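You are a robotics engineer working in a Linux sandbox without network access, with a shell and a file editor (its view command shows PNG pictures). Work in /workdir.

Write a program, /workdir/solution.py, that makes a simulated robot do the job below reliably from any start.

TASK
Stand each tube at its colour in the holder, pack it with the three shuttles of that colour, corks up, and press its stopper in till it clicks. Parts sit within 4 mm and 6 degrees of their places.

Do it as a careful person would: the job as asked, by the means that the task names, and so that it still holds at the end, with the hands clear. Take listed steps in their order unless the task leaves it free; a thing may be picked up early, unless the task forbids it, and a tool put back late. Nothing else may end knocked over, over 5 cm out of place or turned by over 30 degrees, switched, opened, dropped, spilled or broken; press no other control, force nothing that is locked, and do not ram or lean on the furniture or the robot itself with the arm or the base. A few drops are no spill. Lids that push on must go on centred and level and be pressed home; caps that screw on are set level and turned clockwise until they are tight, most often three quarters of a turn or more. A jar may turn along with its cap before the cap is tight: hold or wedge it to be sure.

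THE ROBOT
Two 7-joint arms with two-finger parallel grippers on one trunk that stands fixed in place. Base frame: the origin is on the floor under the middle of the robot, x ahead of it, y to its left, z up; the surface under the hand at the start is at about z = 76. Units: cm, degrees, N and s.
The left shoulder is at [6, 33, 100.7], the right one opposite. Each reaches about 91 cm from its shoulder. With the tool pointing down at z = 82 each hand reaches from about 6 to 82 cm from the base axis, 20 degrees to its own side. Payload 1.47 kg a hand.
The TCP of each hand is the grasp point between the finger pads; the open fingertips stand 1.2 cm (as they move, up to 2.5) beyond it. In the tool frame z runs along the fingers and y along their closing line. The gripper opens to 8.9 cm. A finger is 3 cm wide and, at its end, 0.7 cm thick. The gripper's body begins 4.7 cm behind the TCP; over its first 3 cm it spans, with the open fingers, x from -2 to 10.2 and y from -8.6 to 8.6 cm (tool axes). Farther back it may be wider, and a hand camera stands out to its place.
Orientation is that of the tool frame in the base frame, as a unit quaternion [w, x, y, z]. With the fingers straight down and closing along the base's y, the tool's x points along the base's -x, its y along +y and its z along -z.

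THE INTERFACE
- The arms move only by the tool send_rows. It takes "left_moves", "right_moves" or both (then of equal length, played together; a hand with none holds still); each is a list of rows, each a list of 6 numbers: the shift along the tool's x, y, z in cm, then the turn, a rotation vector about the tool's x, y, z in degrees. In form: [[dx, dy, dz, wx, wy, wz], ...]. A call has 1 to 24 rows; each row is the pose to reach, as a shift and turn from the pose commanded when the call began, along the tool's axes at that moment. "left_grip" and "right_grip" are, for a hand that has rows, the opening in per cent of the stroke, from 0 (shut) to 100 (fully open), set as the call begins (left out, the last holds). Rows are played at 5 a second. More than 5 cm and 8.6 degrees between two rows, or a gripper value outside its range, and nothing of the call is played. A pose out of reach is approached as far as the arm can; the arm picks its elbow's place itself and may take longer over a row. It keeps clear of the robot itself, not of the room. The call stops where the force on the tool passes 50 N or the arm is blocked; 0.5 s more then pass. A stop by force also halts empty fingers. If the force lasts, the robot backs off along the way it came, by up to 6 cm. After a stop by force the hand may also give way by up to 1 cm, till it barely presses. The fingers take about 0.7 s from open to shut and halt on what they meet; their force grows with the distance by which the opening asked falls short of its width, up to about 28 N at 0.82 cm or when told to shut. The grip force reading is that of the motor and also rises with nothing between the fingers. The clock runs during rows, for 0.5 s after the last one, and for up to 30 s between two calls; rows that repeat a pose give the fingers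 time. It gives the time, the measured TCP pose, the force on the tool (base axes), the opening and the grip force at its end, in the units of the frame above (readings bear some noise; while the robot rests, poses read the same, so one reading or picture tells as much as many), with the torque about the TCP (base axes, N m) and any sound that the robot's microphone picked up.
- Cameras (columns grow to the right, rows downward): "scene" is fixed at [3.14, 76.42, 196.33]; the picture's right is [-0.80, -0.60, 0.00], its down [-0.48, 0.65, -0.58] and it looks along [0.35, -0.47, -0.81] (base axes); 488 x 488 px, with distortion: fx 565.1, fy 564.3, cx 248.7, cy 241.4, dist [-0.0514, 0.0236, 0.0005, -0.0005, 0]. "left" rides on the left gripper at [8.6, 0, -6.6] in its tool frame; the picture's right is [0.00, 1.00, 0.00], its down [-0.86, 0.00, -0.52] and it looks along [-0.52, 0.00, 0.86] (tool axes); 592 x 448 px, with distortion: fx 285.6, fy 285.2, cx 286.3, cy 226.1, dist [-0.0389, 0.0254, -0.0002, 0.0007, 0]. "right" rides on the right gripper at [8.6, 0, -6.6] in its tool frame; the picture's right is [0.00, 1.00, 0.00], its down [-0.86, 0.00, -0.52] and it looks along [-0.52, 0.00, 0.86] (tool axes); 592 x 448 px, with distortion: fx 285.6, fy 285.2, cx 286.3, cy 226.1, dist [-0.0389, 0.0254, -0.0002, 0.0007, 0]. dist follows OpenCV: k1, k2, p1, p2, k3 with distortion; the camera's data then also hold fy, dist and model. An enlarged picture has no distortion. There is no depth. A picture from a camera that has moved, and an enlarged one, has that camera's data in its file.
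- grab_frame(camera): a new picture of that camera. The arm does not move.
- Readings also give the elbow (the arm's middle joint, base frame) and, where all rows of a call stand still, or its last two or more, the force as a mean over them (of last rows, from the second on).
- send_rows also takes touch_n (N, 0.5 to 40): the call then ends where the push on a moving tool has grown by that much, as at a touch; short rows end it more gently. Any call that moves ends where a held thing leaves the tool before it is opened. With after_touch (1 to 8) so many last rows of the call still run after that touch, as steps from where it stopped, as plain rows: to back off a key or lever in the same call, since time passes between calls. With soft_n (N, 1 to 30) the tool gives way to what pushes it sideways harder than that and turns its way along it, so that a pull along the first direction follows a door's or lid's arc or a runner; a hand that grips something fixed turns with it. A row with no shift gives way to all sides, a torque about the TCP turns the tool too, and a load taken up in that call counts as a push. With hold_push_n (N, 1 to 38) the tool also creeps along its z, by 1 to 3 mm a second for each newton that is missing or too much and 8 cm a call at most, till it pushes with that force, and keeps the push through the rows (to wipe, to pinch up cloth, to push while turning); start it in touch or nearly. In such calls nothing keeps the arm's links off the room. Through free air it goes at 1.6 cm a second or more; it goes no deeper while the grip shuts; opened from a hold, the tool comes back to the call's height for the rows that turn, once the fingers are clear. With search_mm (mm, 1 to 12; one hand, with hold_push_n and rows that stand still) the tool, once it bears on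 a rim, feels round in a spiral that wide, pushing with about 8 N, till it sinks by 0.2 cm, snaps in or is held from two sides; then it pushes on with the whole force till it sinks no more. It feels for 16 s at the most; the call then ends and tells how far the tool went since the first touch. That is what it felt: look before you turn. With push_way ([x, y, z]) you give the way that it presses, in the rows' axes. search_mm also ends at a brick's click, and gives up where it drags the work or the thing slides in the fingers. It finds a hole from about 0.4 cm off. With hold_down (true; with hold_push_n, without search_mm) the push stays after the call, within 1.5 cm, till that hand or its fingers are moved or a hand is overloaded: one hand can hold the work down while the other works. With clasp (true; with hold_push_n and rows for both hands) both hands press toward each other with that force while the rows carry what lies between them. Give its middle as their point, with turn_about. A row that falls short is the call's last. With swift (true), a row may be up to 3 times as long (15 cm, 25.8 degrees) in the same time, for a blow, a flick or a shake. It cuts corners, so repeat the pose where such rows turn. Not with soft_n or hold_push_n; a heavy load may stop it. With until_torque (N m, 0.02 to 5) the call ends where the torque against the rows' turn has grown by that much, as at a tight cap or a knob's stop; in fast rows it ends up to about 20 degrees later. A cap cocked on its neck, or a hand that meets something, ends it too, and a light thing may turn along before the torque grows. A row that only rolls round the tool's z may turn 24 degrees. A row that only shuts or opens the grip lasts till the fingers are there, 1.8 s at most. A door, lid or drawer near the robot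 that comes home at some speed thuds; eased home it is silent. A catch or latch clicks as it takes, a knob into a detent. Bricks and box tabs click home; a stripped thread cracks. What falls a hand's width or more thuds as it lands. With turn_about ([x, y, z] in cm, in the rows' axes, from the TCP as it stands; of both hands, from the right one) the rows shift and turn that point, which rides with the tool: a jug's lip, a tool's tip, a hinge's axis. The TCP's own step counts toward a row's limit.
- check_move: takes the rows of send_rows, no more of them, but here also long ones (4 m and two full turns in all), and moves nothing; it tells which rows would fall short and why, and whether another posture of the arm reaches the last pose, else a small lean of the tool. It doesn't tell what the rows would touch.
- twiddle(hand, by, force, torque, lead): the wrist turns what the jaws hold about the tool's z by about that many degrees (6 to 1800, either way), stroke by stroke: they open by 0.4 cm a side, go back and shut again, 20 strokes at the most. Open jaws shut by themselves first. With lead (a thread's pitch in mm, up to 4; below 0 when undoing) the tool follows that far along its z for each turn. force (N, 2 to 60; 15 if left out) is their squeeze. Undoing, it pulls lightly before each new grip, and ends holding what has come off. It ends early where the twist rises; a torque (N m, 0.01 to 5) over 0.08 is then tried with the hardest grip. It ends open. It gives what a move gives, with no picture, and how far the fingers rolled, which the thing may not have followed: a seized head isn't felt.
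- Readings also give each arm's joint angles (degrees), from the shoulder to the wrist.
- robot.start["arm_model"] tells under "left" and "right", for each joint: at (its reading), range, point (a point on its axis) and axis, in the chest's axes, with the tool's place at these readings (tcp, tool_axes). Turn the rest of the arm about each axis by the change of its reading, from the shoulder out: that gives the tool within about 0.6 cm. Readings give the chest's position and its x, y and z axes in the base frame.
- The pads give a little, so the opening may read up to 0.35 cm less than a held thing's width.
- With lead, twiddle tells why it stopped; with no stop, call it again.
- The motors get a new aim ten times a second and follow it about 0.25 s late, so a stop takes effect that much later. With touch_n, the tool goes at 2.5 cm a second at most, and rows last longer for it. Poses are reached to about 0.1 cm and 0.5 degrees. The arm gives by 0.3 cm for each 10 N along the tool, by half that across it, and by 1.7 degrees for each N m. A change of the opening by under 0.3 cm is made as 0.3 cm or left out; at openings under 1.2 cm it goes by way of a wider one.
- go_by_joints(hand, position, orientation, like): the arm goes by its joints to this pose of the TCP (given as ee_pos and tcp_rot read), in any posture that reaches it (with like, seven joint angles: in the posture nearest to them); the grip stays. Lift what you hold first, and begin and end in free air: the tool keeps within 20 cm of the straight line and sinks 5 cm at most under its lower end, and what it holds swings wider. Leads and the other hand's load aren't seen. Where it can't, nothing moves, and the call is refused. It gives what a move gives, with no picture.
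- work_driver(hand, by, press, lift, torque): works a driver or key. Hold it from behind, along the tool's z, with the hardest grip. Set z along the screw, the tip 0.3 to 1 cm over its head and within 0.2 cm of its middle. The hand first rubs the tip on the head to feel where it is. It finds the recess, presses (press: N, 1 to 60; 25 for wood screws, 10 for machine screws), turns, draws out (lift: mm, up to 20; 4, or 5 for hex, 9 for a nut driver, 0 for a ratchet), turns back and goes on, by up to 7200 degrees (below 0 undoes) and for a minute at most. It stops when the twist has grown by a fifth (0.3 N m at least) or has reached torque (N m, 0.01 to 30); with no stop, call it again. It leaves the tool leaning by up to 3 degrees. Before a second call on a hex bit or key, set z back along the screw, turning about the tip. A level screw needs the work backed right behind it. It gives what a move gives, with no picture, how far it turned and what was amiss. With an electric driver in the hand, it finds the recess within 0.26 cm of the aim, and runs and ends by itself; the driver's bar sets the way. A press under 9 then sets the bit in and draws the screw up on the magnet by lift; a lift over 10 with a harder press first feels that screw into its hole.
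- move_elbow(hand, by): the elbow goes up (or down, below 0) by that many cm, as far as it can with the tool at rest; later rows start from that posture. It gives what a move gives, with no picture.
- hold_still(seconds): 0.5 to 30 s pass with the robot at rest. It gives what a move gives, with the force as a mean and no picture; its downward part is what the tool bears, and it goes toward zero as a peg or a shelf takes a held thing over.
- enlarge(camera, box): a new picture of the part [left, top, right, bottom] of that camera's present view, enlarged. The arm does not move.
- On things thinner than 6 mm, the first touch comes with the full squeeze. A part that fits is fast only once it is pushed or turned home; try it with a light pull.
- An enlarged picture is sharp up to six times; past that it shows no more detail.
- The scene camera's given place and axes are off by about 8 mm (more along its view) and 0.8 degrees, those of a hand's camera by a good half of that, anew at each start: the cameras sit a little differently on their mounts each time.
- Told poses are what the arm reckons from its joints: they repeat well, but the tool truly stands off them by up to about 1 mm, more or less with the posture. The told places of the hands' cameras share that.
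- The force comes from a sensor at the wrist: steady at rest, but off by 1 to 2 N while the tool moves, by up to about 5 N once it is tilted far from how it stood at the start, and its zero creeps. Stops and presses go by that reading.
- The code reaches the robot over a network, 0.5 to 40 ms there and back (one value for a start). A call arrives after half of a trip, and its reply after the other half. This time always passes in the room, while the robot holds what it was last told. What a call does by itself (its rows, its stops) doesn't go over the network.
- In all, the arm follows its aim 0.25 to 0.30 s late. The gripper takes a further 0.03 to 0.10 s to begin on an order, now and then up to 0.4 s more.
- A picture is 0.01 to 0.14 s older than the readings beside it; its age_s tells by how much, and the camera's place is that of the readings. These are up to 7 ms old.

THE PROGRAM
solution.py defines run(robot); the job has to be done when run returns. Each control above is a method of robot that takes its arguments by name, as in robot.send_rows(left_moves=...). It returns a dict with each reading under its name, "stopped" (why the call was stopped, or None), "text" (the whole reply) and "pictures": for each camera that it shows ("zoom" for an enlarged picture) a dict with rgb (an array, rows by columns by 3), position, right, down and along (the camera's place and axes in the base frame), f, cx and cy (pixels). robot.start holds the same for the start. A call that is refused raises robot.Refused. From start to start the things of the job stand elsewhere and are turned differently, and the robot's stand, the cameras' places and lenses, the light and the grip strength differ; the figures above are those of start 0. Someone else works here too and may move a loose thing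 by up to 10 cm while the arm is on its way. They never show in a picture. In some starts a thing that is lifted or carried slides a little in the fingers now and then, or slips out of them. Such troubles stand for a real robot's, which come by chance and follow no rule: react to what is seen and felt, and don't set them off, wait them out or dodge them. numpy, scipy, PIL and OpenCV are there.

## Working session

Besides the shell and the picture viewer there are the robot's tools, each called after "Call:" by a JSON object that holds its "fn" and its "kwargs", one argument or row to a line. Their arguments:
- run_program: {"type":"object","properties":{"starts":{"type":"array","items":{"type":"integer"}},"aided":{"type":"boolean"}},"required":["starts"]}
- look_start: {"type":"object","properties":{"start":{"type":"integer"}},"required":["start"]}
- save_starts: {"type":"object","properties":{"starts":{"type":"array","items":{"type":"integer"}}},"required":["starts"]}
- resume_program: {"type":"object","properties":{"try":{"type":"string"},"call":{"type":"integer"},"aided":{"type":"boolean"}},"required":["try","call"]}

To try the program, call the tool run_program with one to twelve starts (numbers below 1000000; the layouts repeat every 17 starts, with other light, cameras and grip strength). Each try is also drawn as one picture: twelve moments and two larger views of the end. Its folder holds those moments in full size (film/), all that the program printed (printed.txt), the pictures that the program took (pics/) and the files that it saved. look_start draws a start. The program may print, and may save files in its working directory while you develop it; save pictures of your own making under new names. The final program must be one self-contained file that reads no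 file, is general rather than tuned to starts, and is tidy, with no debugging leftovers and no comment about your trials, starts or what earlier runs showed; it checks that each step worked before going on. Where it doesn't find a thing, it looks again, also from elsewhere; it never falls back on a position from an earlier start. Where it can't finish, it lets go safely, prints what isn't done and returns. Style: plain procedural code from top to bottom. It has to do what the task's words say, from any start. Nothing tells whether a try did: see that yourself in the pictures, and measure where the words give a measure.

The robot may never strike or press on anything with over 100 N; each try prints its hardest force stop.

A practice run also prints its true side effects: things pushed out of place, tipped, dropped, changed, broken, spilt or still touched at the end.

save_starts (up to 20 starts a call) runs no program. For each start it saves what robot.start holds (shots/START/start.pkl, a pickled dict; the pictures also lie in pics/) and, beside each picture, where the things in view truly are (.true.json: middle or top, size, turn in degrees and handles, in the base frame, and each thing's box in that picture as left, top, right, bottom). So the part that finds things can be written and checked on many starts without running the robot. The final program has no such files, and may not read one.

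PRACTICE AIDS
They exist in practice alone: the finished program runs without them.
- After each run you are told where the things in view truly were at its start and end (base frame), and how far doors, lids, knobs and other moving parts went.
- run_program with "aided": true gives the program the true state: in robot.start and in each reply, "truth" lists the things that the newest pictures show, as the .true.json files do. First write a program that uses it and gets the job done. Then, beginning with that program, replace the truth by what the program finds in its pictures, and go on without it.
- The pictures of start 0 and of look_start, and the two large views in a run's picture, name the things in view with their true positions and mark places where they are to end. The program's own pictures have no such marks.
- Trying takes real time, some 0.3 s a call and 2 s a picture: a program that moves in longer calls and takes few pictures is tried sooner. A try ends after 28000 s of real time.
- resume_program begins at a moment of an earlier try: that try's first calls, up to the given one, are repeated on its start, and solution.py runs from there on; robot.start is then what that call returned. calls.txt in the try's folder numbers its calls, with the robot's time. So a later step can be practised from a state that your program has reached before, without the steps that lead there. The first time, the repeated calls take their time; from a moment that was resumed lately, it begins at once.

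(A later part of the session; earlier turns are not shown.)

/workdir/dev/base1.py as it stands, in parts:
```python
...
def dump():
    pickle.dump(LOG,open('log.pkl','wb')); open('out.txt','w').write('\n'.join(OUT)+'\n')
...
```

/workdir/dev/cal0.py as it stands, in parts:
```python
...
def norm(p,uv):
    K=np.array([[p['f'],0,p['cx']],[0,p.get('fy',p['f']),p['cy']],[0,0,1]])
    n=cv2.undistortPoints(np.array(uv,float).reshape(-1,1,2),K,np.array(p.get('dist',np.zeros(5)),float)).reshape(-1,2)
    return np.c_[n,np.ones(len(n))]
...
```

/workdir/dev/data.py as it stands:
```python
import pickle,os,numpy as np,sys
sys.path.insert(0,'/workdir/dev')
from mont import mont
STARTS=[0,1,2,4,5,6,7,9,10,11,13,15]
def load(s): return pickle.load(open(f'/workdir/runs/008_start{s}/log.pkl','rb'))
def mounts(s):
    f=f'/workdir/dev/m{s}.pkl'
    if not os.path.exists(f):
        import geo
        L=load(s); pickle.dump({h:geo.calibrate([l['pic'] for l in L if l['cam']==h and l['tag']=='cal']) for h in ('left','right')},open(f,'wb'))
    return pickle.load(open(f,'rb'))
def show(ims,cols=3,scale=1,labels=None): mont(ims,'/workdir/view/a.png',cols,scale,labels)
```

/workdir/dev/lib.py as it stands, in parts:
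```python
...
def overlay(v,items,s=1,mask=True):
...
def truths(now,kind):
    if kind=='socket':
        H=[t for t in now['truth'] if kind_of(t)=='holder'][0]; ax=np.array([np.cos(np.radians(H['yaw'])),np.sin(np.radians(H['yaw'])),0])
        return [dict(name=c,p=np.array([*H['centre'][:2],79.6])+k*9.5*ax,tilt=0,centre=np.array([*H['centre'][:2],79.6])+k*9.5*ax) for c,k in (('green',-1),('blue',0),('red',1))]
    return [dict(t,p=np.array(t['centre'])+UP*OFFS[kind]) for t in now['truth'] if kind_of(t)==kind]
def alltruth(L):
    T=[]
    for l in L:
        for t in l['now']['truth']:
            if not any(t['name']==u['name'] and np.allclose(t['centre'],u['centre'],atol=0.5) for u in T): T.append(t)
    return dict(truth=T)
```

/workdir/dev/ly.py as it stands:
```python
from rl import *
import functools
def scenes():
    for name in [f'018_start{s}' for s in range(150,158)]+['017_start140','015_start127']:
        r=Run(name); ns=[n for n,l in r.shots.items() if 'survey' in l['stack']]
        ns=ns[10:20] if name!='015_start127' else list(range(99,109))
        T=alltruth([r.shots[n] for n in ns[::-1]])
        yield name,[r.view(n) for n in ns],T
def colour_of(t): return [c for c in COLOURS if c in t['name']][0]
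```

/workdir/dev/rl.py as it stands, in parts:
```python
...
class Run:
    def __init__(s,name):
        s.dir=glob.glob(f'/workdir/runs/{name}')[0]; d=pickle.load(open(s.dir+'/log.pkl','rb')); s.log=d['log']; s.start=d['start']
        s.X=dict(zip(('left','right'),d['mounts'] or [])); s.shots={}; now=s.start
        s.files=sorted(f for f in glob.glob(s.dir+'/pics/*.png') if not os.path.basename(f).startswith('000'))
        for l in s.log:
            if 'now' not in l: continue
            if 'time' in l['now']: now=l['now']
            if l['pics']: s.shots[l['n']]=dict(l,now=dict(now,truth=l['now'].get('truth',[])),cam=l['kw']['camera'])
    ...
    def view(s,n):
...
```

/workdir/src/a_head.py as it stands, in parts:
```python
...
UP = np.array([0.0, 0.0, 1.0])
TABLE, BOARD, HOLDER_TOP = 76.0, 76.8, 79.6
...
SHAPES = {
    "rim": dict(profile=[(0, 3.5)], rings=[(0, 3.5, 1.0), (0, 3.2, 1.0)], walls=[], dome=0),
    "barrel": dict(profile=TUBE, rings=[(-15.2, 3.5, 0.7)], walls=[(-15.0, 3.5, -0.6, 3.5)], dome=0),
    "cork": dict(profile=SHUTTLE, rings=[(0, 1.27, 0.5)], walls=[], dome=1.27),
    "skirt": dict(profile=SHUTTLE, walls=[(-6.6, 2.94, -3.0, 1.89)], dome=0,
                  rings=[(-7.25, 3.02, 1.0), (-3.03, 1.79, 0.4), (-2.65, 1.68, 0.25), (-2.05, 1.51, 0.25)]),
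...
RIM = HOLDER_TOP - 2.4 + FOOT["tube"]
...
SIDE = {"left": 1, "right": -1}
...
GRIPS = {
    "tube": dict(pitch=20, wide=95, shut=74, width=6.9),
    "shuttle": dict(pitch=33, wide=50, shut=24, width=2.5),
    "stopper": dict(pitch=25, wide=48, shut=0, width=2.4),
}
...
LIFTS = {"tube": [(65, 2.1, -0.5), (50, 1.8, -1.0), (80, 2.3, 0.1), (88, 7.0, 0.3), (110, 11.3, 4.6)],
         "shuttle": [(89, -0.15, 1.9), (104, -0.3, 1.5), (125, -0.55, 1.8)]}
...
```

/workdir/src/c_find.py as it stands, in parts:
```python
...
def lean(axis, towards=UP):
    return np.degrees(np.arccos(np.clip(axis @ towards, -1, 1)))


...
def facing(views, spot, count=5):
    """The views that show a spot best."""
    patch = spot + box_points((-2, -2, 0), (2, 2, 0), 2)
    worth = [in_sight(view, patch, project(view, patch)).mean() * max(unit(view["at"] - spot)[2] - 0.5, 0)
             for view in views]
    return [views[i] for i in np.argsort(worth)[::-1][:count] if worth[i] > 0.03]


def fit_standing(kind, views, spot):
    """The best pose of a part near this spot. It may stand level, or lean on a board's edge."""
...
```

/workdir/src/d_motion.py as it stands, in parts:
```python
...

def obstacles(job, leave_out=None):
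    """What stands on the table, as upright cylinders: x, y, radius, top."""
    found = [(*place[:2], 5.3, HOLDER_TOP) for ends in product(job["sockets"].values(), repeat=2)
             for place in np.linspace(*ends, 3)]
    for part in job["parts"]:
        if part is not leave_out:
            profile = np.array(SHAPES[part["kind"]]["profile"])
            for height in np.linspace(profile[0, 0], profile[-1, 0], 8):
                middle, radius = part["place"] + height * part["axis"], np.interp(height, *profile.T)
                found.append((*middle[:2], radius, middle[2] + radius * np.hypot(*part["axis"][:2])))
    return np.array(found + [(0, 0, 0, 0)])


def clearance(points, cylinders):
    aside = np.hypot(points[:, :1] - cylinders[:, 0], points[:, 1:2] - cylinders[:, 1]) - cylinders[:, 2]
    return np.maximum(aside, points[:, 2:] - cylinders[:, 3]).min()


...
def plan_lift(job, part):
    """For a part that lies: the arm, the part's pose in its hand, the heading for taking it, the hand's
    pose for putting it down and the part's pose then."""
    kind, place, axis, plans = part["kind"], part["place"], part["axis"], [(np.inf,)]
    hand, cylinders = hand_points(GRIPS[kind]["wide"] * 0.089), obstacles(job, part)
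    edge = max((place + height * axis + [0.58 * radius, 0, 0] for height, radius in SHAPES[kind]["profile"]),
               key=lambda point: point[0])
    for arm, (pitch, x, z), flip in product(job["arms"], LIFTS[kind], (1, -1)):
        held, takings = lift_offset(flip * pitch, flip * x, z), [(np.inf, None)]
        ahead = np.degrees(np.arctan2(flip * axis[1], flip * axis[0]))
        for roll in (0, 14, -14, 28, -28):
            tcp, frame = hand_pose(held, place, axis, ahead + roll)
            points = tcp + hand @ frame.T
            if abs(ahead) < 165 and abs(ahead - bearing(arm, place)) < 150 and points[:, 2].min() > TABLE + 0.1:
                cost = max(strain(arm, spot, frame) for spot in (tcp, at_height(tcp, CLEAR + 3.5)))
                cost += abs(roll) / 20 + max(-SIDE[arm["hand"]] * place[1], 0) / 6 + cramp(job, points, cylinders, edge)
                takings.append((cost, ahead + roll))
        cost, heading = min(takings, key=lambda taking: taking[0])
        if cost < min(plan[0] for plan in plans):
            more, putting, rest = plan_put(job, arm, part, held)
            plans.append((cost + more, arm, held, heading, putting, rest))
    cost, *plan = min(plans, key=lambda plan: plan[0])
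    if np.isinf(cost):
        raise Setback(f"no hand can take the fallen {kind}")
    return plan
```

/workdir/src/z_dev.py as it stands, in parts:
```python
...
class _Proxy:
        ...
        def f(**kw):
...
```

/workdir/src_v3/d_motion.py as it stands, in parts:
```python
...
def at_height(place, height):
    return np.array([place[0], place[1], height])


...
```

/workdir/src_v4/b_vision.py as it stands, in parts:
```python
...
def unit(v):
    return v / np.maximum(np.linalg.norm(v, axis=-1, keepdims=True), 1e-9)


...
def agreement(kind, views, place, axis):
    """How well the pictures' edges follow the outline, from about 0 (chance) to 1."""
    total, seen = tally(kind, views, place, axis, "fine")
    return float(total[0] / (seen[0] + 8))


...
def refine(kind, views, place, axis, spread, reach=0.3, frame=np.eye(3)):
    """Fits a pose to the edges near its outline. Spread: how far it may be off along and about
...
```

```bash
cd /workdir; sed -n '186,260p' runs/020_start162/out.txt | grep -v "<tube [a-z]* \[.*92.4 \] lean 0.0 s0...> $\|setback:\|clear_hands" | cut -c1-170; echo; sed -n '165,300p' runs/020_start163/out.txt | grep -v "^ *<tube\|^ *<stopper\|setback:\|clear_hands\|pick_up" | cut -c1-150
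```

```text
[630 t921 p134] >> survey
[662 t953 p144] world 72.3s {'green': array([71.64, 19.66, 79.61]), 'blue': array([63.47, 14.99, 79.61]), 'red': array([55.1 , 10.36, 79.59])} 
      <shuttle blue [ 68.46 -20.05  78.17] lean 102.0 s0.55> 
      <shuttle green [75.49 -0.92 77.58] lean 100.2 s0.53> 
      <shuttle red [35.39 42.69 83.5 ] lean 15.0 s0.37> 
      <shuttle red [34.36 23.78 83.99] lean 13.5 s0.36> 
      <stopper None [61.12 37.9  77.78] lean 0.0 s0.78> 
      <stopper None [60.25 46.27 77.81] lean 0.0 s0.67> 
      <stopper None [60.14 55.64 77.81] lean 0.0 s0.64>
[662 t953 p144] >> lift_fallen <shuttle green [75.49 -0.92 77.58] lean 100.2 s0.53>
[662 t953 p144] SETBACK no hand can take the fallen shuttle
[666 t988 p144] >> survey
[702 t1025 p154] world 71.7s {'green': array([71.64, 19.66, 79.61]), 'blue': array([63.47, 14.99, 79.61]), 'red': array([55.1 , 10.36, 79.59])} 
      <shuttle green [75.4  -1.   77.73] lean 99.4 s0.57> 
      <shuttle blue [ 68.47 -20.14  78.11] lean 100.5 s0.55> 
      <shuttle None [36.92 40.51 84.5 ] lean 15.1 s0.36> 
      <stopper None [61.08 37.89 77.81] lean 0.0 s0.79> 
      <stopper None [60.26 46.34 77.63] lean 6.6 s0.68> 
      <stopper None [60.15 55.77 77.62] lean 6.8 s0.63>
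[702 t1025 p154] >> pack_shuttle <shuttle None [36.92 40.51 84.5 ] lean 15.1 s0.36> green
[702 t1025 p154] >> pick_up <shuttle None [36.92 40.51 84.5 ] lean 15.1 s0.36> [71.69 19.75 92.4 ] <tube green [71.69 19.75 92.4 ] lean 0.0 s0.70>
[702 t1025 p154] plan_grip -> [left, [-0.79  0.    1.8 ] p28.0 r0.0, 37.65]
[709 t1063 p156] find_standing shuttle -> []
[709 t1063 p156] SETBACK the shuttle isn't where it was
[715 t1073 p156] >> survey
[747 t1106 p166] world 74.3s {'green': array([71.64, 19.66, 79.61]), 'blue': array([63.47, 14.99, 79.61]), 'red': array([55.1 , 10.36, 79.59])} 
      <shuttle green [75.41 -1.02 77.64] lean 99.0 s0.55> 
      <shuttle blue [ 68.46 -20.14  78.15] lean 101.0 s0.54> 
      <shuttle None [36.3  41.76 83.5 ] lean 22.5 s0.47> 
      <stopper None [61.06 37.91 77.82] lean 0.0 s0.78> 
      <stopper None [60.26 46.3  77.81] lean 0.0 s0.67> 
      <stopper None [60.16 55.73 77.61] lean 7.1 s0.63>
[747 t1106 p166] >> pack_shuttle <shuttle None [36.3  41.76 83.5 ] lean 22.5 s0.47> green
[747 t1106 p166] >> pick_up <shuttle None [36.3  41.76 83.5 ] lean 22.5 s0.47> [71.69 19.75 92.4 ] <tube green [71.69 19.75 92.4 ] lean 0.0 s0.70>
[747 t1106 p166] plan_grip -> [left, [-0.73  0.    1.87] p33.0 r0.0, 40.12]
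[754 t1142 p168] find_standing shuttle -> []
[754 t1142 p168] SETBACK the shuttle isn't where it was

[544 t767 p115] >> pack_shuttle <shuttle blue [ 80.01 -41.78  84.01] lean 9.3 s0.47> blue
[544 t767 p115] plan_grip -> [right, [-0.68  0.    1.94] p38.0 r0.0, -6.76]
[549 t805 p117] find_standing shuttle -> [<shuttle blue [ 79.95 -41.76  84.13] lean 10.2 s0.52>]
[561 t820 p120] fit_held shuttle -> [[-0.63  0.15  1.98] p37.9 r0.1, 0.18]
[565 t823 p122] fit_held shuttle -> [[-0.63  0.15  1.98] p37.9 r0.1, 0.20]
[569 t826 p124] fit_held shuttle -> [[-0.63  0.15  1.98] p38.0 r0.0, 0.20]
[573 t829 p126] fit_held shuttle -> [[-0.62  0.12  1.99] p38.0 r-0.1, 0.19]
[573 t829 p126] SETBACK the shuttle couldn't be lined up with the rim
[585 t850 p126] >> survey
[617 t881 p136] world 93.2s {'blue': array([6.584e+01, 6.000e-02, 7.961e+01]), 'red': array([56.44, -0.96, 79.59]), 'green': array([75.38,  1.15, 79.5
      <shuttle blue [ 79.96 -41.82  83.99] lean 9.4 s0.55> 
      <shuttle blue [ 49.15 -19.15  77.49] lean 99.5 s0.54> 
      <shuttle green [60.75 -9.55 77.53] lean 101.3 s0.54> 
      <shuttle red [ 78.41 -21.84  84.22] lean 0.0 s0.40> 
[617 t881 p136] >> pack_shuttle <shuttle blue [ 79.96 -41.82  83.99] lean 9.4 s0.55> blue
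[617 t881 p136] plan_grip -> [right, [-0.68  0.    1.94] p38.0 r0.0, -6.80]
[622 t917 p138] find_standing shuttle -> [<shuttle blue [ 79.81 -41.84  84.01] lean 10.2 s0.50>]
[634 t932 p141] fit_held shuttle -> [[-0.69  0.03  1.94] p38.2 r0.4, 0.19]
[638 t935 p143] fit_held shuttle -> [[-0.7   0.14  1.86] p37.8 r1.4, 0.28]
[640 t938 p144] fit_held shuttle -> [[-0.45  0.37  1.49] p37.8 r1.5, 0.35]
[641 t939 p144] line_up rim -> [6.597e+01 5.000e-02 9.240e+01]
[642 t943 p144] lower_in rim -> [6.597e+01 5.000e-02 9.240e+01]
[649 t950 p146] count_corks -> 2
[657 t960 p146] >> pack_shuttle <shuttle red [ 78.41 -21.84  84.22] lean 0.0 s0.40> red
[657 t960 p146] plan_grip -> [right, [-0.79  0.    1.8 ] p28.0 r0.0, 8.76]
[663 t969 p148] find_standing shuttle -> [<shuttle red [ 78.26 -21.8   84.42] lean 0.0 s0.54>]
[674 t984 p151] fit_held shuttle -> [[-0.72  0.18  1.62] p28.4 r-0.4, 0.37]
[676 t987 p152] fit_held shuttle -> [[-1.09  0.37  1.8 ] p27.1 r1.5, 0.54]
[677 t988 p152] line_up rim -> [56.47 -0.96 92.4 ]
[690 t1001 p154] fit_held shuttle -> [[-1.03  0.36  1.84] p34.9 r2.0, 0.58]
[696 t1006 p156] fit_held shuttle -> [[-1.03  0.36  1.83] p35.1 r1.7, 0.57]
[698 t1008 p157] fit_held shuttle -> [[-1.04  0.36  1.83] p34.9 r1.5, 0.56]
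[699 t1010 p157] line_up rim -> [56.41 -0.94 92.4 ]
[700 t1014 p157] lower_in rim -> [56.41 -0.94 92.4 ]
[707 t1021 p159] count_corks -> 3
[712 t1029 p159] >> lift_fallen <shuttle green [60.75 -9.55 77.53] lean 101.3 s0.54>
[712 t1029 p159] SETBACK no hand can take the fallen shuttle
[717 t1034 p159] >> survey
[753 t1074 p169] world 73.9s {'blue': array([6.584e+01, 6.000e-02, 7.961e+01]), 'red': array([56.44, -0.96, 79.59]), 'green': array([75.38,  1.15, 79.
      <shuttle green [60.7  -9.55 77.42] lean 100.1 s0.50> 
      <shuttle blue [ 48.93 -19.    77.28] lean 101.2 s0.49> 
      <shuttle None [36.55 28.55 83.5 ] lean 22.5 s0.48> 
      <shuttle None [73.57 60.   84.  ] lean 19.6 s0.37> 
[753 t1074 p169] >> pack_shuttle <shuttle None [36.55 28.55 83.5 ] lean 22.5 s0.48> green
[753 t1074 p169] plan_grip -> [left, [-0.73  0.    1.87] p33.0 r0.0, 27.71]
[760 t1112 p171] find_standing shuttle -> []
[760 t1112 p171] SETBACK the shuttle isn't where it was
[766 t1123 p171] >> survey
[799 t1155 p181] world 76.7s {'blue': array([6.584e+01, 6.000e-02, 7.961e+01]), 'red': array([56.44, -0.96, 79.59]), 'green': array([75.38,  1.15, 79.
      <shuttle green [60.63 -9.5  77.3 ] lean 100.7 s0.48> 
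      <shuttle blue [ 49.18 -19.08  77.41] lean 99.6 s0.46> 
      <shuttle red [86.2  65.19 83.5 ] lean 22.5 s0.40> 
      <shuttle None [36.15 29.59 83.5 ] lean 24.2 s0.33> 
[799 t1155 p181] >> pack_shuttle <shuttle None [36.15 29.59 83.5 ] lean 24.2 s0.33> green
[799 t1155 p181] plan_grip -> [left, [-0.73  0.    1.87] p33.0 r0.0, 29.55]
[805 t1192 p183] find_standing shuttle -> []
[805 t1192 p183] SETBACK the shuttle isn't where it was
[811 t1202 p183] >> survey
[843 t1232 p193] world 69.0s {'blue': array([6.584e+01, 6.000e-02, 7.961e+01]), 'red': array([56.44, -0.96, 79.59]), 'green': array([75.38,  1.15, 79.
      <shuttle green [60.72 -9.5  77.33] lean 100.8 s0.54> 
      <shuttle blue [ 49.12 -19.16  77.5 ] lean 98.7 s0.51> 
[843 t1232 p193] >> lift_fallen <shuttle green [60.72 -9.5  77.33] lean 100.8 s0.54>
[843 t1232 p193] SETBACK no hand can take the fallen shuttle
[847 t1267 p193] >> survey
[883 t1302 p203] world 62.4s {'blue': array([6.584e+01, 6.000e-02, 7.961e+01]), 'red': array([56.44, -0.96, 79.59]), 'green': array([75.38,  1.15, 79.
      <shuttle green [60.7  -9.64 77.47] lean 100.0 s0.48> 
      <shuttle None [36.6  28.48 83.51] lean 22.5 s0.46> 
      <shuttle blue [ 48.85 -19.08  77.29] lean 101.4 s0.44> 
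      <shuttle None [73.51 59.73 84.5 ] lean 19.5 s0.37> 
[883 t1302 p203] >> pack_shuttle <shuttle None [73.51 59.73 84.5 ] lean 19.5 s0.37> green
[883 t1302 p203] plan_grip -> [left, [-0.73  0.    1.87] p33.0 r0.0, 45.60]
[889 t1340 p205] find_standing shuttle -> []
[889 t1340 p205] SETBACK the shuttle isn't where it was
```

```bash
cd /workdir/dev; cat slips.py; for r in 013 015 017 019 020; do python3 slips.py $r | cut -c1-220; done
```

```text
from rl import *
for d in sorted(glob.glob(f'/workdir/runs/{sys.argv[1]}*')):
    try: r=Run(os.path.basename(d))
    except Exception as e: continue
    L=[l for l in r.log if 'now' in l and 'time' in l['now']]
    for i,l in enumerate(L):
        s=l['now'].get('stopped') or ''
        if 'left the tool' in s:
            h='left' if 'left hand' in s else 'right'
            j=max(k for k in range(i) if 'pick_up' in L[k]['stack'] and 'squeeze' in L[k]['stack'])
            print(os.path.basename(d),l['call'],h,'dt %.1f'%(l['now']['time']-L[j]['now']['time']),'from',np.round(L[j]['now'][h+'_ee_pos']),'w',L[j]['now'][h+'_opening'],'at',np.round(l['now'][h+'_ee_pos']),l['stack'][-5:-1],l['now'][h+'_opening'])
013_start108 128 right dt 2.9 from [ 50. -25.  86.] w 2.51 at [ 46. -25. 105.] ['pack_shuttle', 'lower_in', 'line_up', 'travel'] 2.15
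013_start108 340 right dt 5.3 from [ 67. -42.  86.] w 2.48 at [ 52. -11. 105.] ['pack_shuttle', 'lower_in', 'line_up', 'travel'] 2.11
015_start125 551 left dt 49.2 from [47. 41. 81.] w 2.3 at [ 50.   9. 110.] ['run', 'run', 'survey', 'glide'] 0.06
015_start127 434 right dt 8.1 from [ 70. -22.  86.] w 2.48 at [ 55. -10. 105.] ['lower_in', 'line_up', 'travel', 'glide'] 2.11
015_start129 119 left dt 2.5 from [68. 41. 91.] w 6.89 at [ 68.  41. 110.] ['lower_in', 'line_up', 'travel', 'glide'] 6.55
017_start132 528 left dt 2.7 from [50. 47. 81.] w 2.35 at [ 50.  47. 100.] ['lower_in', 'line_up', 'travel', 'glide'] 0.0
017_start140 95 left dt 3.9 from [60. 21. 91.] w 6.83 at [ 59.   8. 110.] ['lower_in', 'line_up', 'travel', 'glide'] 6.51
```

```bash
cd /workdir; sed -n '215,262p' runs/020_start167/out.txt | grep -v "^ *<tube\|setback:\|clear_hands\|pick_up" | cut -c1-150; sed -n '64,68p;245,266p' runs/020_start166/out.txt | grep -v "setback:\|clear_hands\|pick_up"| cut -c1-170; cd dev; cat > t35.py <<'E'
from rl import *
ims=[];lab=[]
for name,ns in eval(sys.argv[1]):
    r=Run(name)
    for n in ns:
        v=r.view(n); im=overlay(v,[],mask=False); k=400/max(im.shape); ims.append(cv2.resize(im,None,fx=k,fy=k,interpolation=cv2.INTER_AREA)); lab.append(f'{name[-3:]} {n}')
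show(ims,3,1,lab)
E
python3 t35.py "[('020_start166',[40,41,169,170]),('020_start167',[190,191])]"
```

```text
[718 t1004 p157] plan_grip -> [left, [-1.3   0.    2.84] p20.0 r0.0, 32.89]
[725 t1013 p159] find_standing stopper -> [<stopper None [48.02 30.7  77.89] lean 0.0 s0.75>]
[737 t1028 p160] DROPPED stopper [ 54.9  10.1 100.1]
[737 t1028 p160] SETBACK fake slip stopper
[746 t1040 p160] >> survey
[780 t1071 p170] world 30.7s {'blue': array([56.59,  9.58, 79.62]), 'green': array([61.63,  1.56, 79.58]), 'red': array([51.53, 17.66, 79.6 ])} 
      <stopper None [50.39 41.64 77.8 ] lean 0.0 s0.72> 
      <stopper None [51.5  17.76 92.64] lean 0.0 s0.70>
[780 t1071 p170] >> close_tube <stopper None [50.39 41.64 77.8 ] lean 0.0 s0.72> green
[780 t1071 p170] plan_grip -> [left, [-1.33  0.    2.85] p25.0 r0.0, 47.01]
[787 t1108 p172] find_standing stopper -> [<stopper None [50.41 41.65 77.89] lean 0.0 s0.73>]
[801 t1123 p175] fit_held stopper -> [[-1.25  0.12  2.89] p25.3 r0.2, 0.56]
[803 t1126 p176] fit_held stopper -> [[-1.26  0.12  2.88] p25.3 r0.3, 0.60]
[804 t1127 p176] line_up rim -> [61.65  1.59 92.4 ]
[805 t1128 p176] lower_in rim -> [61.65  1.59 92.4 ]
[812 t1135 p176] ['heard: snap']
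[818 t1141 p177] find_standing stopper -> [<stopper None [61.59  1.59 92.63] lean 0.0 s0.72>]
[828 t1153 p177] >> survey
[864 t1186 p187] world 32.6s {'blue': array([56.59,  9.58, 79.62]), 'green': array([61.63,  1.56, 79.58]), 'red': array([51.53, 17.66, 79.6 ])} 
      <stopper None [51.54 17.74 92.68] lean 0.0 s0.69> 
      <stopper None [61.64  1.57 92.68] lean 0.0 s0.63>
[869 t1222 p187] >> survey
[902 t1254 p197] world 36.8s {'blue': array([56.59,  9.58, 79.62]), 'green': array([61.63,  1.56, 79.58]), 'red': array([51.53, 17.66, 79.6 ])} 
      <stopper None [51.54 17.74 92.72] lean 0.0 s0.65> 
      <stopper None [61.64  1.58 92.7 ] lean 0.0 s0.62> 
      <stopper None [56.11  9.79 92.9 ] lean 23.5 s0.51>
[902 t1254 p197] >> close_tube <stopper None [56.11  9.79 92.9 ] lean 23.5 s0.51> blue
[902 t1254 p197] SETBACK no hand can take the stopper to its place
[906 t1289 p197] >> survey
[939 t1320 p207] world 30.1s {'blue': array([56.59,  9.58, 79.62]), 'green': array([61.63,  1.56, 79.58]), 'red': array([51.53, 17.66, 79.6 ])} 
[156 t239 p39] >> lift_fallen <tube green [77.69 25.23 79.45] lean 90.1 s0.65>
[156 t239 p39] plan_lift -> [left, [7.  0.  0.3] p88.0 r0.0, -14.26, [[64.35 47.61 85.84], M], [64.79 45.93 92.41] p180.0 r0.0]
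[164 t247 p41] plan_lift -> [left, [7.  0.  0.3] p88.0 r0.0, -14.31, [[64.35 47.61 85.84], M], [64.79 45.93 92.41] p180.0 r0.0]
[171 t262 p41] SETBACK the fingers met something beside the tube
[700 t1080 p155] >> survey
[744 t1123 p165] world 85.5s {'blue': array([58.5 , 12.8 , 79.57]), 'red': array([50.05,  8.43, 79.59]), 'green': array([66.96, 17.15, 79.61])} 
      <tube blue [58.52 12.67 92.4 ] lean 0.0 s0.68> 
      <tube red [50.11  8.37 92.4 ] lean 0.0 s0.66> 
      <tube green [77.75 25.21 79.52] lean 89.4 s0.66> 
      <shuttle green [ 63.93 -23.18  84.2 ] lean 0.0 s0.47> 
      <shuttle green [ 71.54 -15.24  84.21] lean 0.0 s0.47> 
      <stopper None [54.98 56.97 77.65] lean 6.2 s0.72> 
      <stopper None [50.91 47.   77.62] lean 9.3 s0.70> 
      <stopper None [47.13 32.05 77.6 ] lean 4.8 s0.47>
[744 t1123 p165] >> recount blue
[744 t1123 p165] plan_grip -> [left, [-1.33  0.    2.85] p25.0 r0.0, -21.16]
[755 t1165 p167] count_corks -> 2
[760 t1172 p167] >> close_tube <stopper None [47.13 32.05 77.6 ] lean 4.8 s0.47> red
[760 t1172 p167] plan_grip -> [left, [-1.33  0.    2.85] p25.0 r0.0, 22.67]
[767 t1180 p169] find_standing stopper -> [<stopper None [47.13 31.96 77.81] lean 0.0 s0.42>]
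[772 t1187 p170] SETBACK the fingers didn't close on the stopper
```

View /workdir/view/a.png

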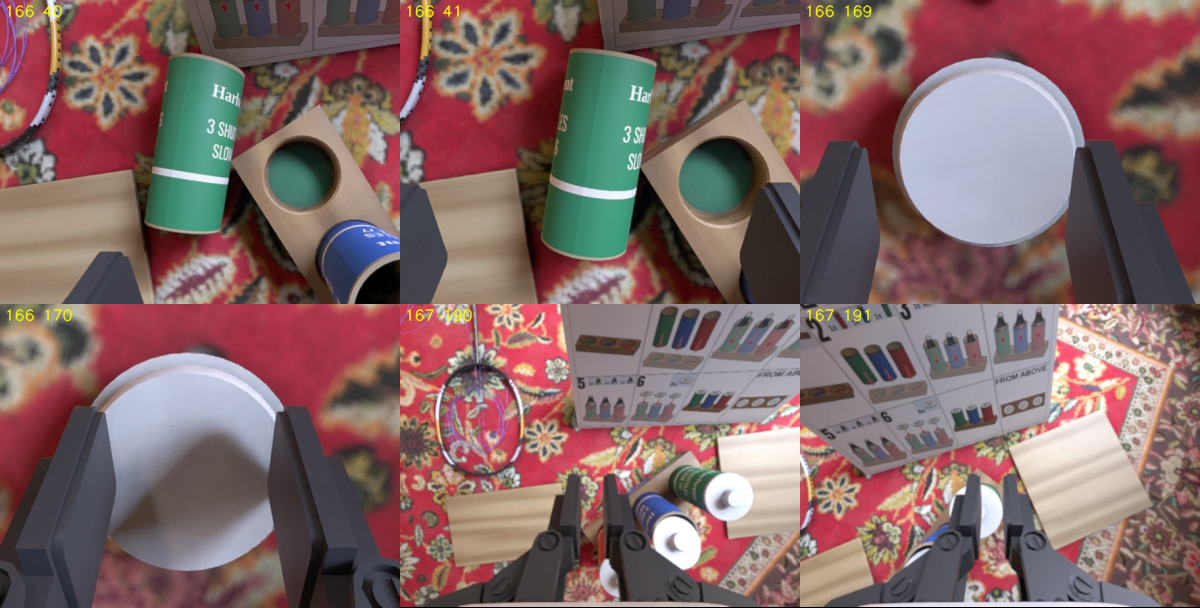

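```bash
cd /workdir/dev; cat t33.py | head -30; python3 - <<'E'
from rl import *
r=Run('020_start166'); T=r.start['truth']
for t in T[:2]: print(t)
print([t for t in r.shots[169]['now']['truth'] if 'stopper' in t['name']])
E
```

```text
import lib
from ly import *
lib.SURE.update(tube=0.2,shuttle=0.2)
for name,Vs,T in list(scenes())[int(sys.argv[1])::2]:
    o=[]
    for t in truths(T,'tube'):
        if t['tilt']<3: Vs=[blot_out(v,'tube',t['p'],UP) for v in Vs]
    for kind in ('tube','shuttle'):
        for c in COLOURS:
            L=[t for t in truths(T,kind) if t['tilt']>45 and colour_of(t)==c]
            if not L: continue
            t0=time.time(); R=find_lying(kind,c,Vs,np.array([58,10]),np.array([34,75]),14); dt=time.time()-t0
            used=set()
            for t in L:
                d=[np.linalg.norm((p['place']-(7.6 if kind=='tube' else 3.05)*p['axis']-t['centre'])) for p in R]
                k=[i for i,x in enumerate(d) if x<(2 if kind=='tube' else 1.3)]; used|=set(k)
                o.append(f"{c[0]}{kind[0]}:"+(f"e{d[k[0]]:.2f} dt{lean(R[k[0]]['axis'])-t['tilt']:.0f} s{R[k[0]]['score']:.2f}" if k else 'X'+str(t['centre'])+str(t['tilt'])))
            o+=[f"F{p['score']:.2f}" for i,p in enumerate(R) if i not in used]
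    print(name[-3:],' | '.join(o),'%.1fs'%dt,flush=True)
{'name': 'tube holder', 'centre': [58.4, 12.9, 77.8], 'size': [28.5, 10.0, 3.6], 'yaw': -153.0, 'tilt': 0, 'foot_top_z': [76.0, 79.6]}
{'name': 'short green tube', 'centre': [64.7, 38.5, 84.4], 'size': [7.0, 7.0, 15.2], 'yaw': -86.0, 'tilt': 0, 'foot_top_z': [76.8, 92.0]}
[{'name': 'white tube stopper', 'centre': [54.9, 56.9, 78.0], 'size': [7.0, 7.0, 2.5], 'yaw': 94.0, 'tilt': 0, 'foot_top_z': [76.8, 79.3]}, {'name': 'white tube stopper', 'centre': [50.7, 47.0, 77.9], 'size': [7.0, 7.0, 2.5], 'yaw': -60.0, 'tilt': 13, 'foot_top_z': [75.6, 80.1]}, {'name': 'white tube stopper', 'centre': [47.0, 32.0, 77.2], 'size': [7.0, 7.0, 2.5], 'yaw': 95.0, 'tilt': 180, 'foot_top_z': [76.0, 78.5]}]
```

```bash
cd /workdir; python3 - <<'E'
p='src/d_motion.py'; s=open(p).read()
old=s[s.index('def obstacles('):s.index('def clearance(')]
new='''def obstacles(job, leave_out=None):
    """What stands on the table, as upright cylinders: x, y, radius, top. What is left out takes with it
    what it stands on."""
    sockets, found = list(job["sockets"].values()), [(0, 0, 0, 0)]
    for socket, along, aside in product(sockets, *[np.linspace(-3.6, 3.6, 4)] * 2):
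        row = unit(sockets[-1] - sockets[0])
        found.append((*(socket + along * row + aside * np.cross(UP, row))[:2], 1.7, HOLDER_TOP))
    for part in job["parts"]:
        if leave_out is None or np.linalg.norm((part["place"] - leave_out["place"])[:2]) > 2:
            profile = np.array(SHAPES[part["kind"]]["profile"])
            for height in np.linspace(profile[0, 0], profile[-1, 0], 8):
                middle, radius = part["place"] + height * part["axis"], np.interp(height, *profile.T)
                found.append((*middle[:2], radius, middle[2] + radius * np.hypot(*part["axis"][:2])))
    return np.array(found)


'''
s=s.replace(old,new)
open(p,'w').write(s)
E
cd dev; cat > t36.py <<'E'
from rl import *
C=[]
for d in sorted(glob.glob('/workdir/runs/01[89]*')+glob.glob('/workdir/runs/020*')):
    r=Run(os.path.basename(d)); S={t['name']:t['p'] for t in truths(r.start,'socket')}; seen=[]
    for n,l in r.shots.items():
        if 'survey' not in l['stack']: continue
        for t in truths(l['now'],'shuttle'):
            if t['tilt']>80 and t['centre'][2]<79.2 and all(np.linalg.norm(np.array(t['centre'])-c)>3 for c in seen):
                seen.append(np.array(t['centre'])); C.append((os.path.basename(d),S,seen[-1],t['tilt'],[u['p']-7.4*UP for u in truths(r.start,'shuttle')]+[u['p']-15.2*UP for u in truths(r.start,'tube')]))
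pickle.dump(C,open('lying.pkl','wb')); print(len(C))
E
python3 t36.py; cat > t37.py <<'E'
from lib import *
import lib
C=pickle.load(open('lying.pkl','rb')); rng=np.random.default_rng(0); bad=[]; N=0; costs=[]
lib.plan_put=lambda *a:(0,None,None)
for name,S,c,tilt,spare in C:
    for k in range(4):
        job=dict(sockets=S,misses=[],spare=spare,arms=[dict(hand=h) for h in SIDE],parts=[dict(kind='tube',place=at_height(p,RIM),axis=UP) for p in S.values()])
        t=rng.uniform(0,6.3); sl=np.radians(-14); a=np.array([np.cos(t)*np.cos(sl),np.sin(t)*np.cos(sl),np.sin(sl)])
        part=dict(kind='shuttle',place=at_height(c+3.05*a,77.27+0.8*(c[2]>78.4)),axis=a); cyl=obstacles(job); prof=np.array(SHAPES['shuttle']['profile'])
        if not all(clearance(at_height(part['place']+h*a,70)[None],cyl)>np.interp(h,*prof.T)-0.4 for h in np.linspace(-7.2,1.2,10)): continue
        N+=1
        try: plan_lift(job,part)
        except Setback: bad.append((name[-3:],part['place'][:2].round(),round(np.degrees(t)),round(clearance(at_height(part['place'],70)[None],cyl),1)))
print(N,len(bad)); print(*bad,sep='\n')
E
python3 t37.py
```

```text
37
138 15
('150', array([65., 10.]), 230, np.float64(1.8))
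('154', array([73., -7.]), 116, np.float64(1.4))
('154', array([73., -7.]), 122, np.float64(1.4))
('154', array([65., -8.]), 141, np.float64(3.0))
('154', array([ 70., -12.]), 321, np.float64(5.6))
('154', array([68., -7.]), 82, np.float64(1.4))
('155', array([ 74., -15.]), 163, np.float64(4.4))
('155', array([ 78., -18.]), 287, np.float64(8.9))
('155', array([ 78., -12.]), 83, np.float64(7.4))
('155', array([ 80., -14.]), 19, np.float64(10.1))
('155', array([57., -5.]), 33, np.float64(2.8))
('162', array([78.,  1.]), 335, np.float64(14.4))
('162', array([78.,  3.]), 24, np.float64(12.3))
('162', array([77., -0.]), 304, np.float64(14.9))
('162', array([78.,  3.]), 24, np.float64(12.3))
```

```bash
cd /workdir/dev; cat > /tmp/p.py <<'E'
import re
s=open('t37.py').read()
s=s.replace("lib.plan_put=","lib.GRIPS['shuttle']['wide']=int(sys.argv[1]); lib.LIFTS['shuttle']=eval(sys.argv[2])\nlib.plan_put=")
open('t37b.py','w').write(s)
E
python3 /tmp/p.py; sed -i 's/for roll in (0, 14, -14, 28, -28):/for roll in (0, 12, -12, 24, -24, 34, -34):/' ../src/d_motion.py
python3 t37b.py 38 "[(89, -0.15, 1.9), (104, -0.3, 1.5), (125, -0.55, 1.8),(104,-0.3,2.15)]" & python3 t37b.py 38 "[(89, -0.15, 1.9), (104, -0.3, 2.15), (125, -0.7, 1.9),(140,-0.8,1.9),(75,0.3,2.0)]"; wait
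```

```text
138 14
('150', array([65., 10.]), 230, np.float64(1.8))
('154', array([73., -7.]), 116, np.float64(1.4))
('154', array([73., -7.]), 122, np.float64(1.4))
('154', array([65., -8.]), 141, np.float64(3.0))
('154', array([68., -7.]), 82, np.float64(1.4))
('155', array([ 74., -15.]), 163, np.float64(4.4))
('155', array([ 78., -18.]), 287, np.float64(8.9))
('155', array([ 78., -12.]), 83, np.float64(7.4))
('155', array([ 80., -14.]), 19, np.float64(10.1))
('155', array([57., -5.]), 33, np.float64(2.8))
('162', array([78.,  1.]), 335, np.float64(14.4))
('162', array([78.,  3.]), 24, np.float64(12.3))
('162', array([77., -0.]), 304, np.float64(14.9))
('162', array([78.,  3.]), 24, np.float64(12.3))
138 9
('150', array([65., 10.]), 230, np.float64(1.8))
('154', array([73., -7.]), 116, np.float64(1.4))
('154', array([73., -7.]), 122, np.float64(1.4))
('154', array([65., -8.]), 141, np.float64(3.0))
('154', array([68., -7.]), 82, np.float64(1.4))
('155', array([ 74., -15.]), 163, np.float64(4.4))
('155', array([ 78., -18.]), 287, np.float64(8.9))
('155', array([ 78., -12.]), 83, np.float64(7.4))
('155', array([57., -5.]), 33, np.float64(2.8))
```

```bash
cd /workdir/dev; cat > t38.py <<'E'
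from rl import *
for name,firsts in eval(sys.argv[1]):
  r=Run(name); ns=[n for n,l in r.shots.items() if 'survey' in l['stack']]
  for k in firsts:
    g=ns[10*k:][:10] if k>=0 else ns[10*k:][:10]; Vs=[r.view(n) for n in g]; T=alltruth([r.shots[n] for n in g]); o=[]
    for t in truths(T,'tube'):
        if t['tilt']<3 and t['centre'][2]>84.6:
            st=[u for u in truths(T,'stopper') if np.linalg.norm(u['p']-t['p'])<4]
            spot=t['p']+0.5*UP; f=fit_standing('stopper',facing(Vs,spot),spot)
            o.append(f"{'T%d z%.1f'%(st[0]['tilt'],st[0]['centre'][2]) if st else '-'}: s{f['score']:.2f} l{lean(f['axis']):.0f} z{f['place'][2]:.1f}")
    print(name[-3:],g[0],' | '.join(o),flush=True)
E
python3 t38.py "[('020_start167',[2,3,4,5,6,7]),('019_start160',[3,4,5]),('020_start162',[3,5])]" & python3 t38.py "[('020_start163',[3,5,6]),('020_start164',[3,5,6]),('020_start165',[3,5]),('019_start161',[3,5])]"; wait
```

```text
167 77 -: s0.03 l24 z92.7 | -: s0.03 l19 z93.2 | -: s0.01 l0 z92.6
163 106 -: s0.32 l4 z92.1 | -: s0.27 l5 z92.2 | -: s0.26 l2 z92.2
167 98 -: s0.07 l24 z93.2 | -: s0.08 l24 z93.2 | -: s0.04 l24 z93.2
163 160 -: s0.32 l0 z92.6 | -: s0.29 l5 z92.2 | -: s0.28 l0 z92.6
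167 161 -: s0.07 l24 z92.2 | T28 z93.4: s0.02 l0 z92.6 | T0 z92.9: s0.03 l24 z93.2
163 172 -: s0.29 l4 z92.2 | -: s0.31 l0 z92.6 | -: s0.30 l4 z92.1
167 178 T0 z92.9: s0.05 l24 z92.2 | T26 z93.4: s0.07 l12 z93.2 | T0 z92.9: s0.03 l24 z93.2
164 87 -: s0.04 l24 z92.2 | -: s0.02 l0 z92.6 | -: s0.05 l0 z92.6
167 188 T0 z92.9: s0.03 l23 z92.2 | T26 z93.4: s0.02 l20 z92.7 | T0 z92.9: s0.02 l24 z93.2
164 155 -: s0.04 l23 z93.2 | -: s0.03 l24 z93.2 | -: s0.16 l9 z93.2
167 198 T0 z92.9: s0.03 l12 z93.2 | T26 z93.4: s0.05 l24 z92.2 | T0 z92.9: s0.08 l0 z92.6
164 193 T0 z92.9: s0.03 l24 z93.2 | -: s0.06 l24 z92.7 | T0 z92.9: s0.03 l16 z93.2
160 95 -: s0.02 l24 z92.7 | -: s0.02 l12 z93.2 | -: s0.02 l12 z92.2
165 113 -: s0.02 l24 z93.2 | -: s0.06 l24 z93.2 | -: s0.08 l24 z93.2
160 157 -: s0.04 l0 z92.6 | -: s0.08 l24 z92.7 | -: s0.01 l25 z92.7
165 176 -: s0.02 l24 z93.2 | -: s0.05 l8 z93.2 | T0 z92.9: s0.04 l15 z92.2
160 188 -: s0.03 l24 z93.2 | -: s0.07 l25 z92.2 | T0 z92.9: s0.03 l24 z93.2
161 105 -: s0.03 l20 z93.2 | -: s-0.01 l24 z92.7 | -: s0.01 l0 z92.6
162 122 -: s0.26 l0 z92.6 | -: s0.33 l5 z92.2 | -: s0.38 l0 z92.5
161 174 -: s0.07 l24 z93.2 | -: s0.02 l8 z93.2 | -: s0.03 l24 z93.2
162 145 -: s0.28 l7 z92.7 | -: s0.29 l6 z92.2 | -: s0.40 l4 z92.2
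```

```bash
cd /workdir; ls runs/020_start167/pics | grep png | head -8;  ls runs/020_start167/pics | grep -c png; ls runs/020_start167/pics | grep png | tail -3; ls runs/020_start163/pics | grep -c png; tail -2 runs/020_start167/out.txt | cut -c1-80; tail -1 runs/020_start163/out.txt | cut -c1-80; df -h /workdir | tail -1; du -sh runs
```

```text
000_left.png
000_right.png
000_scene.png
005_left.png
010_right.png
020_left.png
024_left.png
028_left.png
220
986_right.png
990_right.png
992_right.png
208
      <stopper None [61.64  1.56 92.69] lean 0.0 s0.63>
[983 t1391 p217] >> clear_hands
[889 t1340 p205] >> clear_hands
/dev/vda        252G  5.5G   76G   7% /
4.1G	runs
```

```bash
cd /workdir/dev; sed -i "s/s.files=sorted(f for f in glob.glob(s.dir+'\/pics\/\*.png') if not os.path.basename(f).startswith('000'))/s.files=sorted((f for f in glob.glob(s.dir+'\/pics\/*.png') if not os.path.basename(f).startswith('000')),key=lambda f:int(os.path.basename(f).split('_')[0]))/" rl.py; grep -c "key=lambda f" rl.py
python3 t38.py "[('020_start167',[2,4,5,6,7]),('019_start160',[3,4,5])]" & python3 t38.py "[('020_start164',[3,5,6]),('020_start165',[3,5]),('019_start161',[3,5])]"; wait
```

```text
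1
167 77 -: s0.31 l3 z92.2 | -: s0.28 l3 z92.3 | -: s0.28 l8 z92.2
164 87 -: s0.27 l0 z92.6 | -: s0.26 l5 z92.3 | -: s0.29 l3 z92.2
167 161 -: s0.35 l3 z92.2 | T28 z93.4: s0.63 l27 z93.2 | T0 z92.9: s0.69 l0 z92.7
164 155 -: s0.30 l7 z92.3 | -: s0.38 l0 z92.6 | -: s0.35 l4 z92.2
167 178 T0 z92.9: s0.63 l0 z92.7 | T26 z93.4: s0.51 l17 z93.3 | T0 z92.9: s0.69 l0 z92.7
164 193 T0 z92.9: s0.63 l0 z92.6 | -: s0.33 l4 z92.2 | T0 z92.9: s0.68 l0 z92.6
167 188 T0 z92.9: s0.62 l0 z92.7 | T26 z93.4: s0.51 l14 z93.2 | T0 z92.9: s0.65 l0 z92.7
165 113 -: s0.30 l6 z92.2 | -: s0.36 l0 z92.5 | -: s0.32 l3 z92.3
167 198 T0 z92.9: s0.61 l0 z92.6 | T26 z93.4: s0.49 l16 z93.2 | T0 z92.9: s0.69 l0 z92.7
165 176 -: s0.38 l3 z92.3 | -: s0.43 l0 z92.5 | T0 z92.9: s0.68 l0 z92.6
160 95 -: s0.24 l3 z92.3 | -: s0.26 l4 z92.3 | -: s0.31 l8 z92.2
161 105 -: s0.34 l3 z92.3 | -: s0.33 l4 z92.2 | -: s0.26 l4 z92.2
160 157 -: s0.18 l6 z92.3 | -: s0.32 l2 z92.2 | -: s0.32 l4 z92.2
161 174 -: s0.38 l4 z92.3 | -: s0.37 l0 z92.6 | -: s0.31 l3 z92.1
160 188 -: s0.28 l3 z92.3 | -: s0.35 l4 z92.3 | T0 z92.9: s0.61 l0 z92.6
```

```bash
cd /workdir/dev; cat > t39.py <<'E'
from rl import *
import lib
r=Run('020_start166'); Vs=[r.view(n) for n in (168,169,170)]
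lib.SHAPES['x']=dict(profile=[(0,0)],rings=[(0,3.5,1)],walls=[],dome=0)
p=refine('x',Vs,np.array([47.1,31.95,77.6]),UP,(0.2,0.2,0.2,0.1,0.1,1))[0]; print(p)
for z in np.arange(77.4,78.8,0.1):
    o=[]
    for rad in np.arange(2.8,3.6,0.05):
        lib.SHAPES['x']['rings']=[(0,rad,1)]; o.append(agreement('x',Vs,at_height(p,z),UP))
    print('%.1f'%z,' '.join('%2d'%(10*x) for x in o))
r=Run('019_start160')
for n in (160,161,162,190,191,192,200,210):
    print(n,[(t['centre'],t['tilt']) for t in r.shots[n]['now']['truth'] if 'stopper' in t['name'] and t['tilt']>20])
E
python3 t39.py
```

```text
[47.13 31.96 77.81]
77.4  0  1  1  1  1  2  2  1  1  1  1  1  1  4  5  3  2
77.5  0  1  1  1  1  2  2  2  1  1  1  1  1  4  5  3  2
77.6  0  0  1  1  1  1  2  2  1  1  1  1  1  4  5  4  2
77.7  0  0  1  1  1  1  2  2  1  1  1  1  1  3  5  4  2
77.8  0  0  1  1  1  1  2  2  1  1  1  2  1  3  6  4  1
77.9  0  0  1  1  1  1  2  3  2  2  2  1  1  4  6  3  1
78.0  0  0  1  1  1  1  2  3  2  2  2  1  2  4  4  3  1
78.1  0  0  0  2  1  1  2  3  3  2  2  2  2  2  3  3  1
78.2  0  0  0  2  2  2  2  4  4  2  2  1  1  2  3  3  1
78.3  0  0  0  1  2  2  3  4  4  2  2  1  1  1  2  2  1
78.4  0  0  0  1  3  3  4  4  3  2  1  1  1  1  2  2  1
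78.5  0  0  0  1  4  4  4  3  2  2  1  1  1  1  2  2  1
78.6  0  0  0  1  6  5  2  2  2  2  1  1  1  1  2  2  1
78.7  0  0  0  3  6  3  2  2  2  2  1  1  0  1  1  2  1
160 []
161 []
162 []
190 [([49.7, -7.7, 77.9], 144)]
191 [([49.7, -7.7, 77.9], 144)]
192 [([49.7, -7.7, 77.9], 144)]
200 [([49.7, -7.7, 77.9], 144)]
210 [([49.6, -7.7, 77.9], 144)]
```

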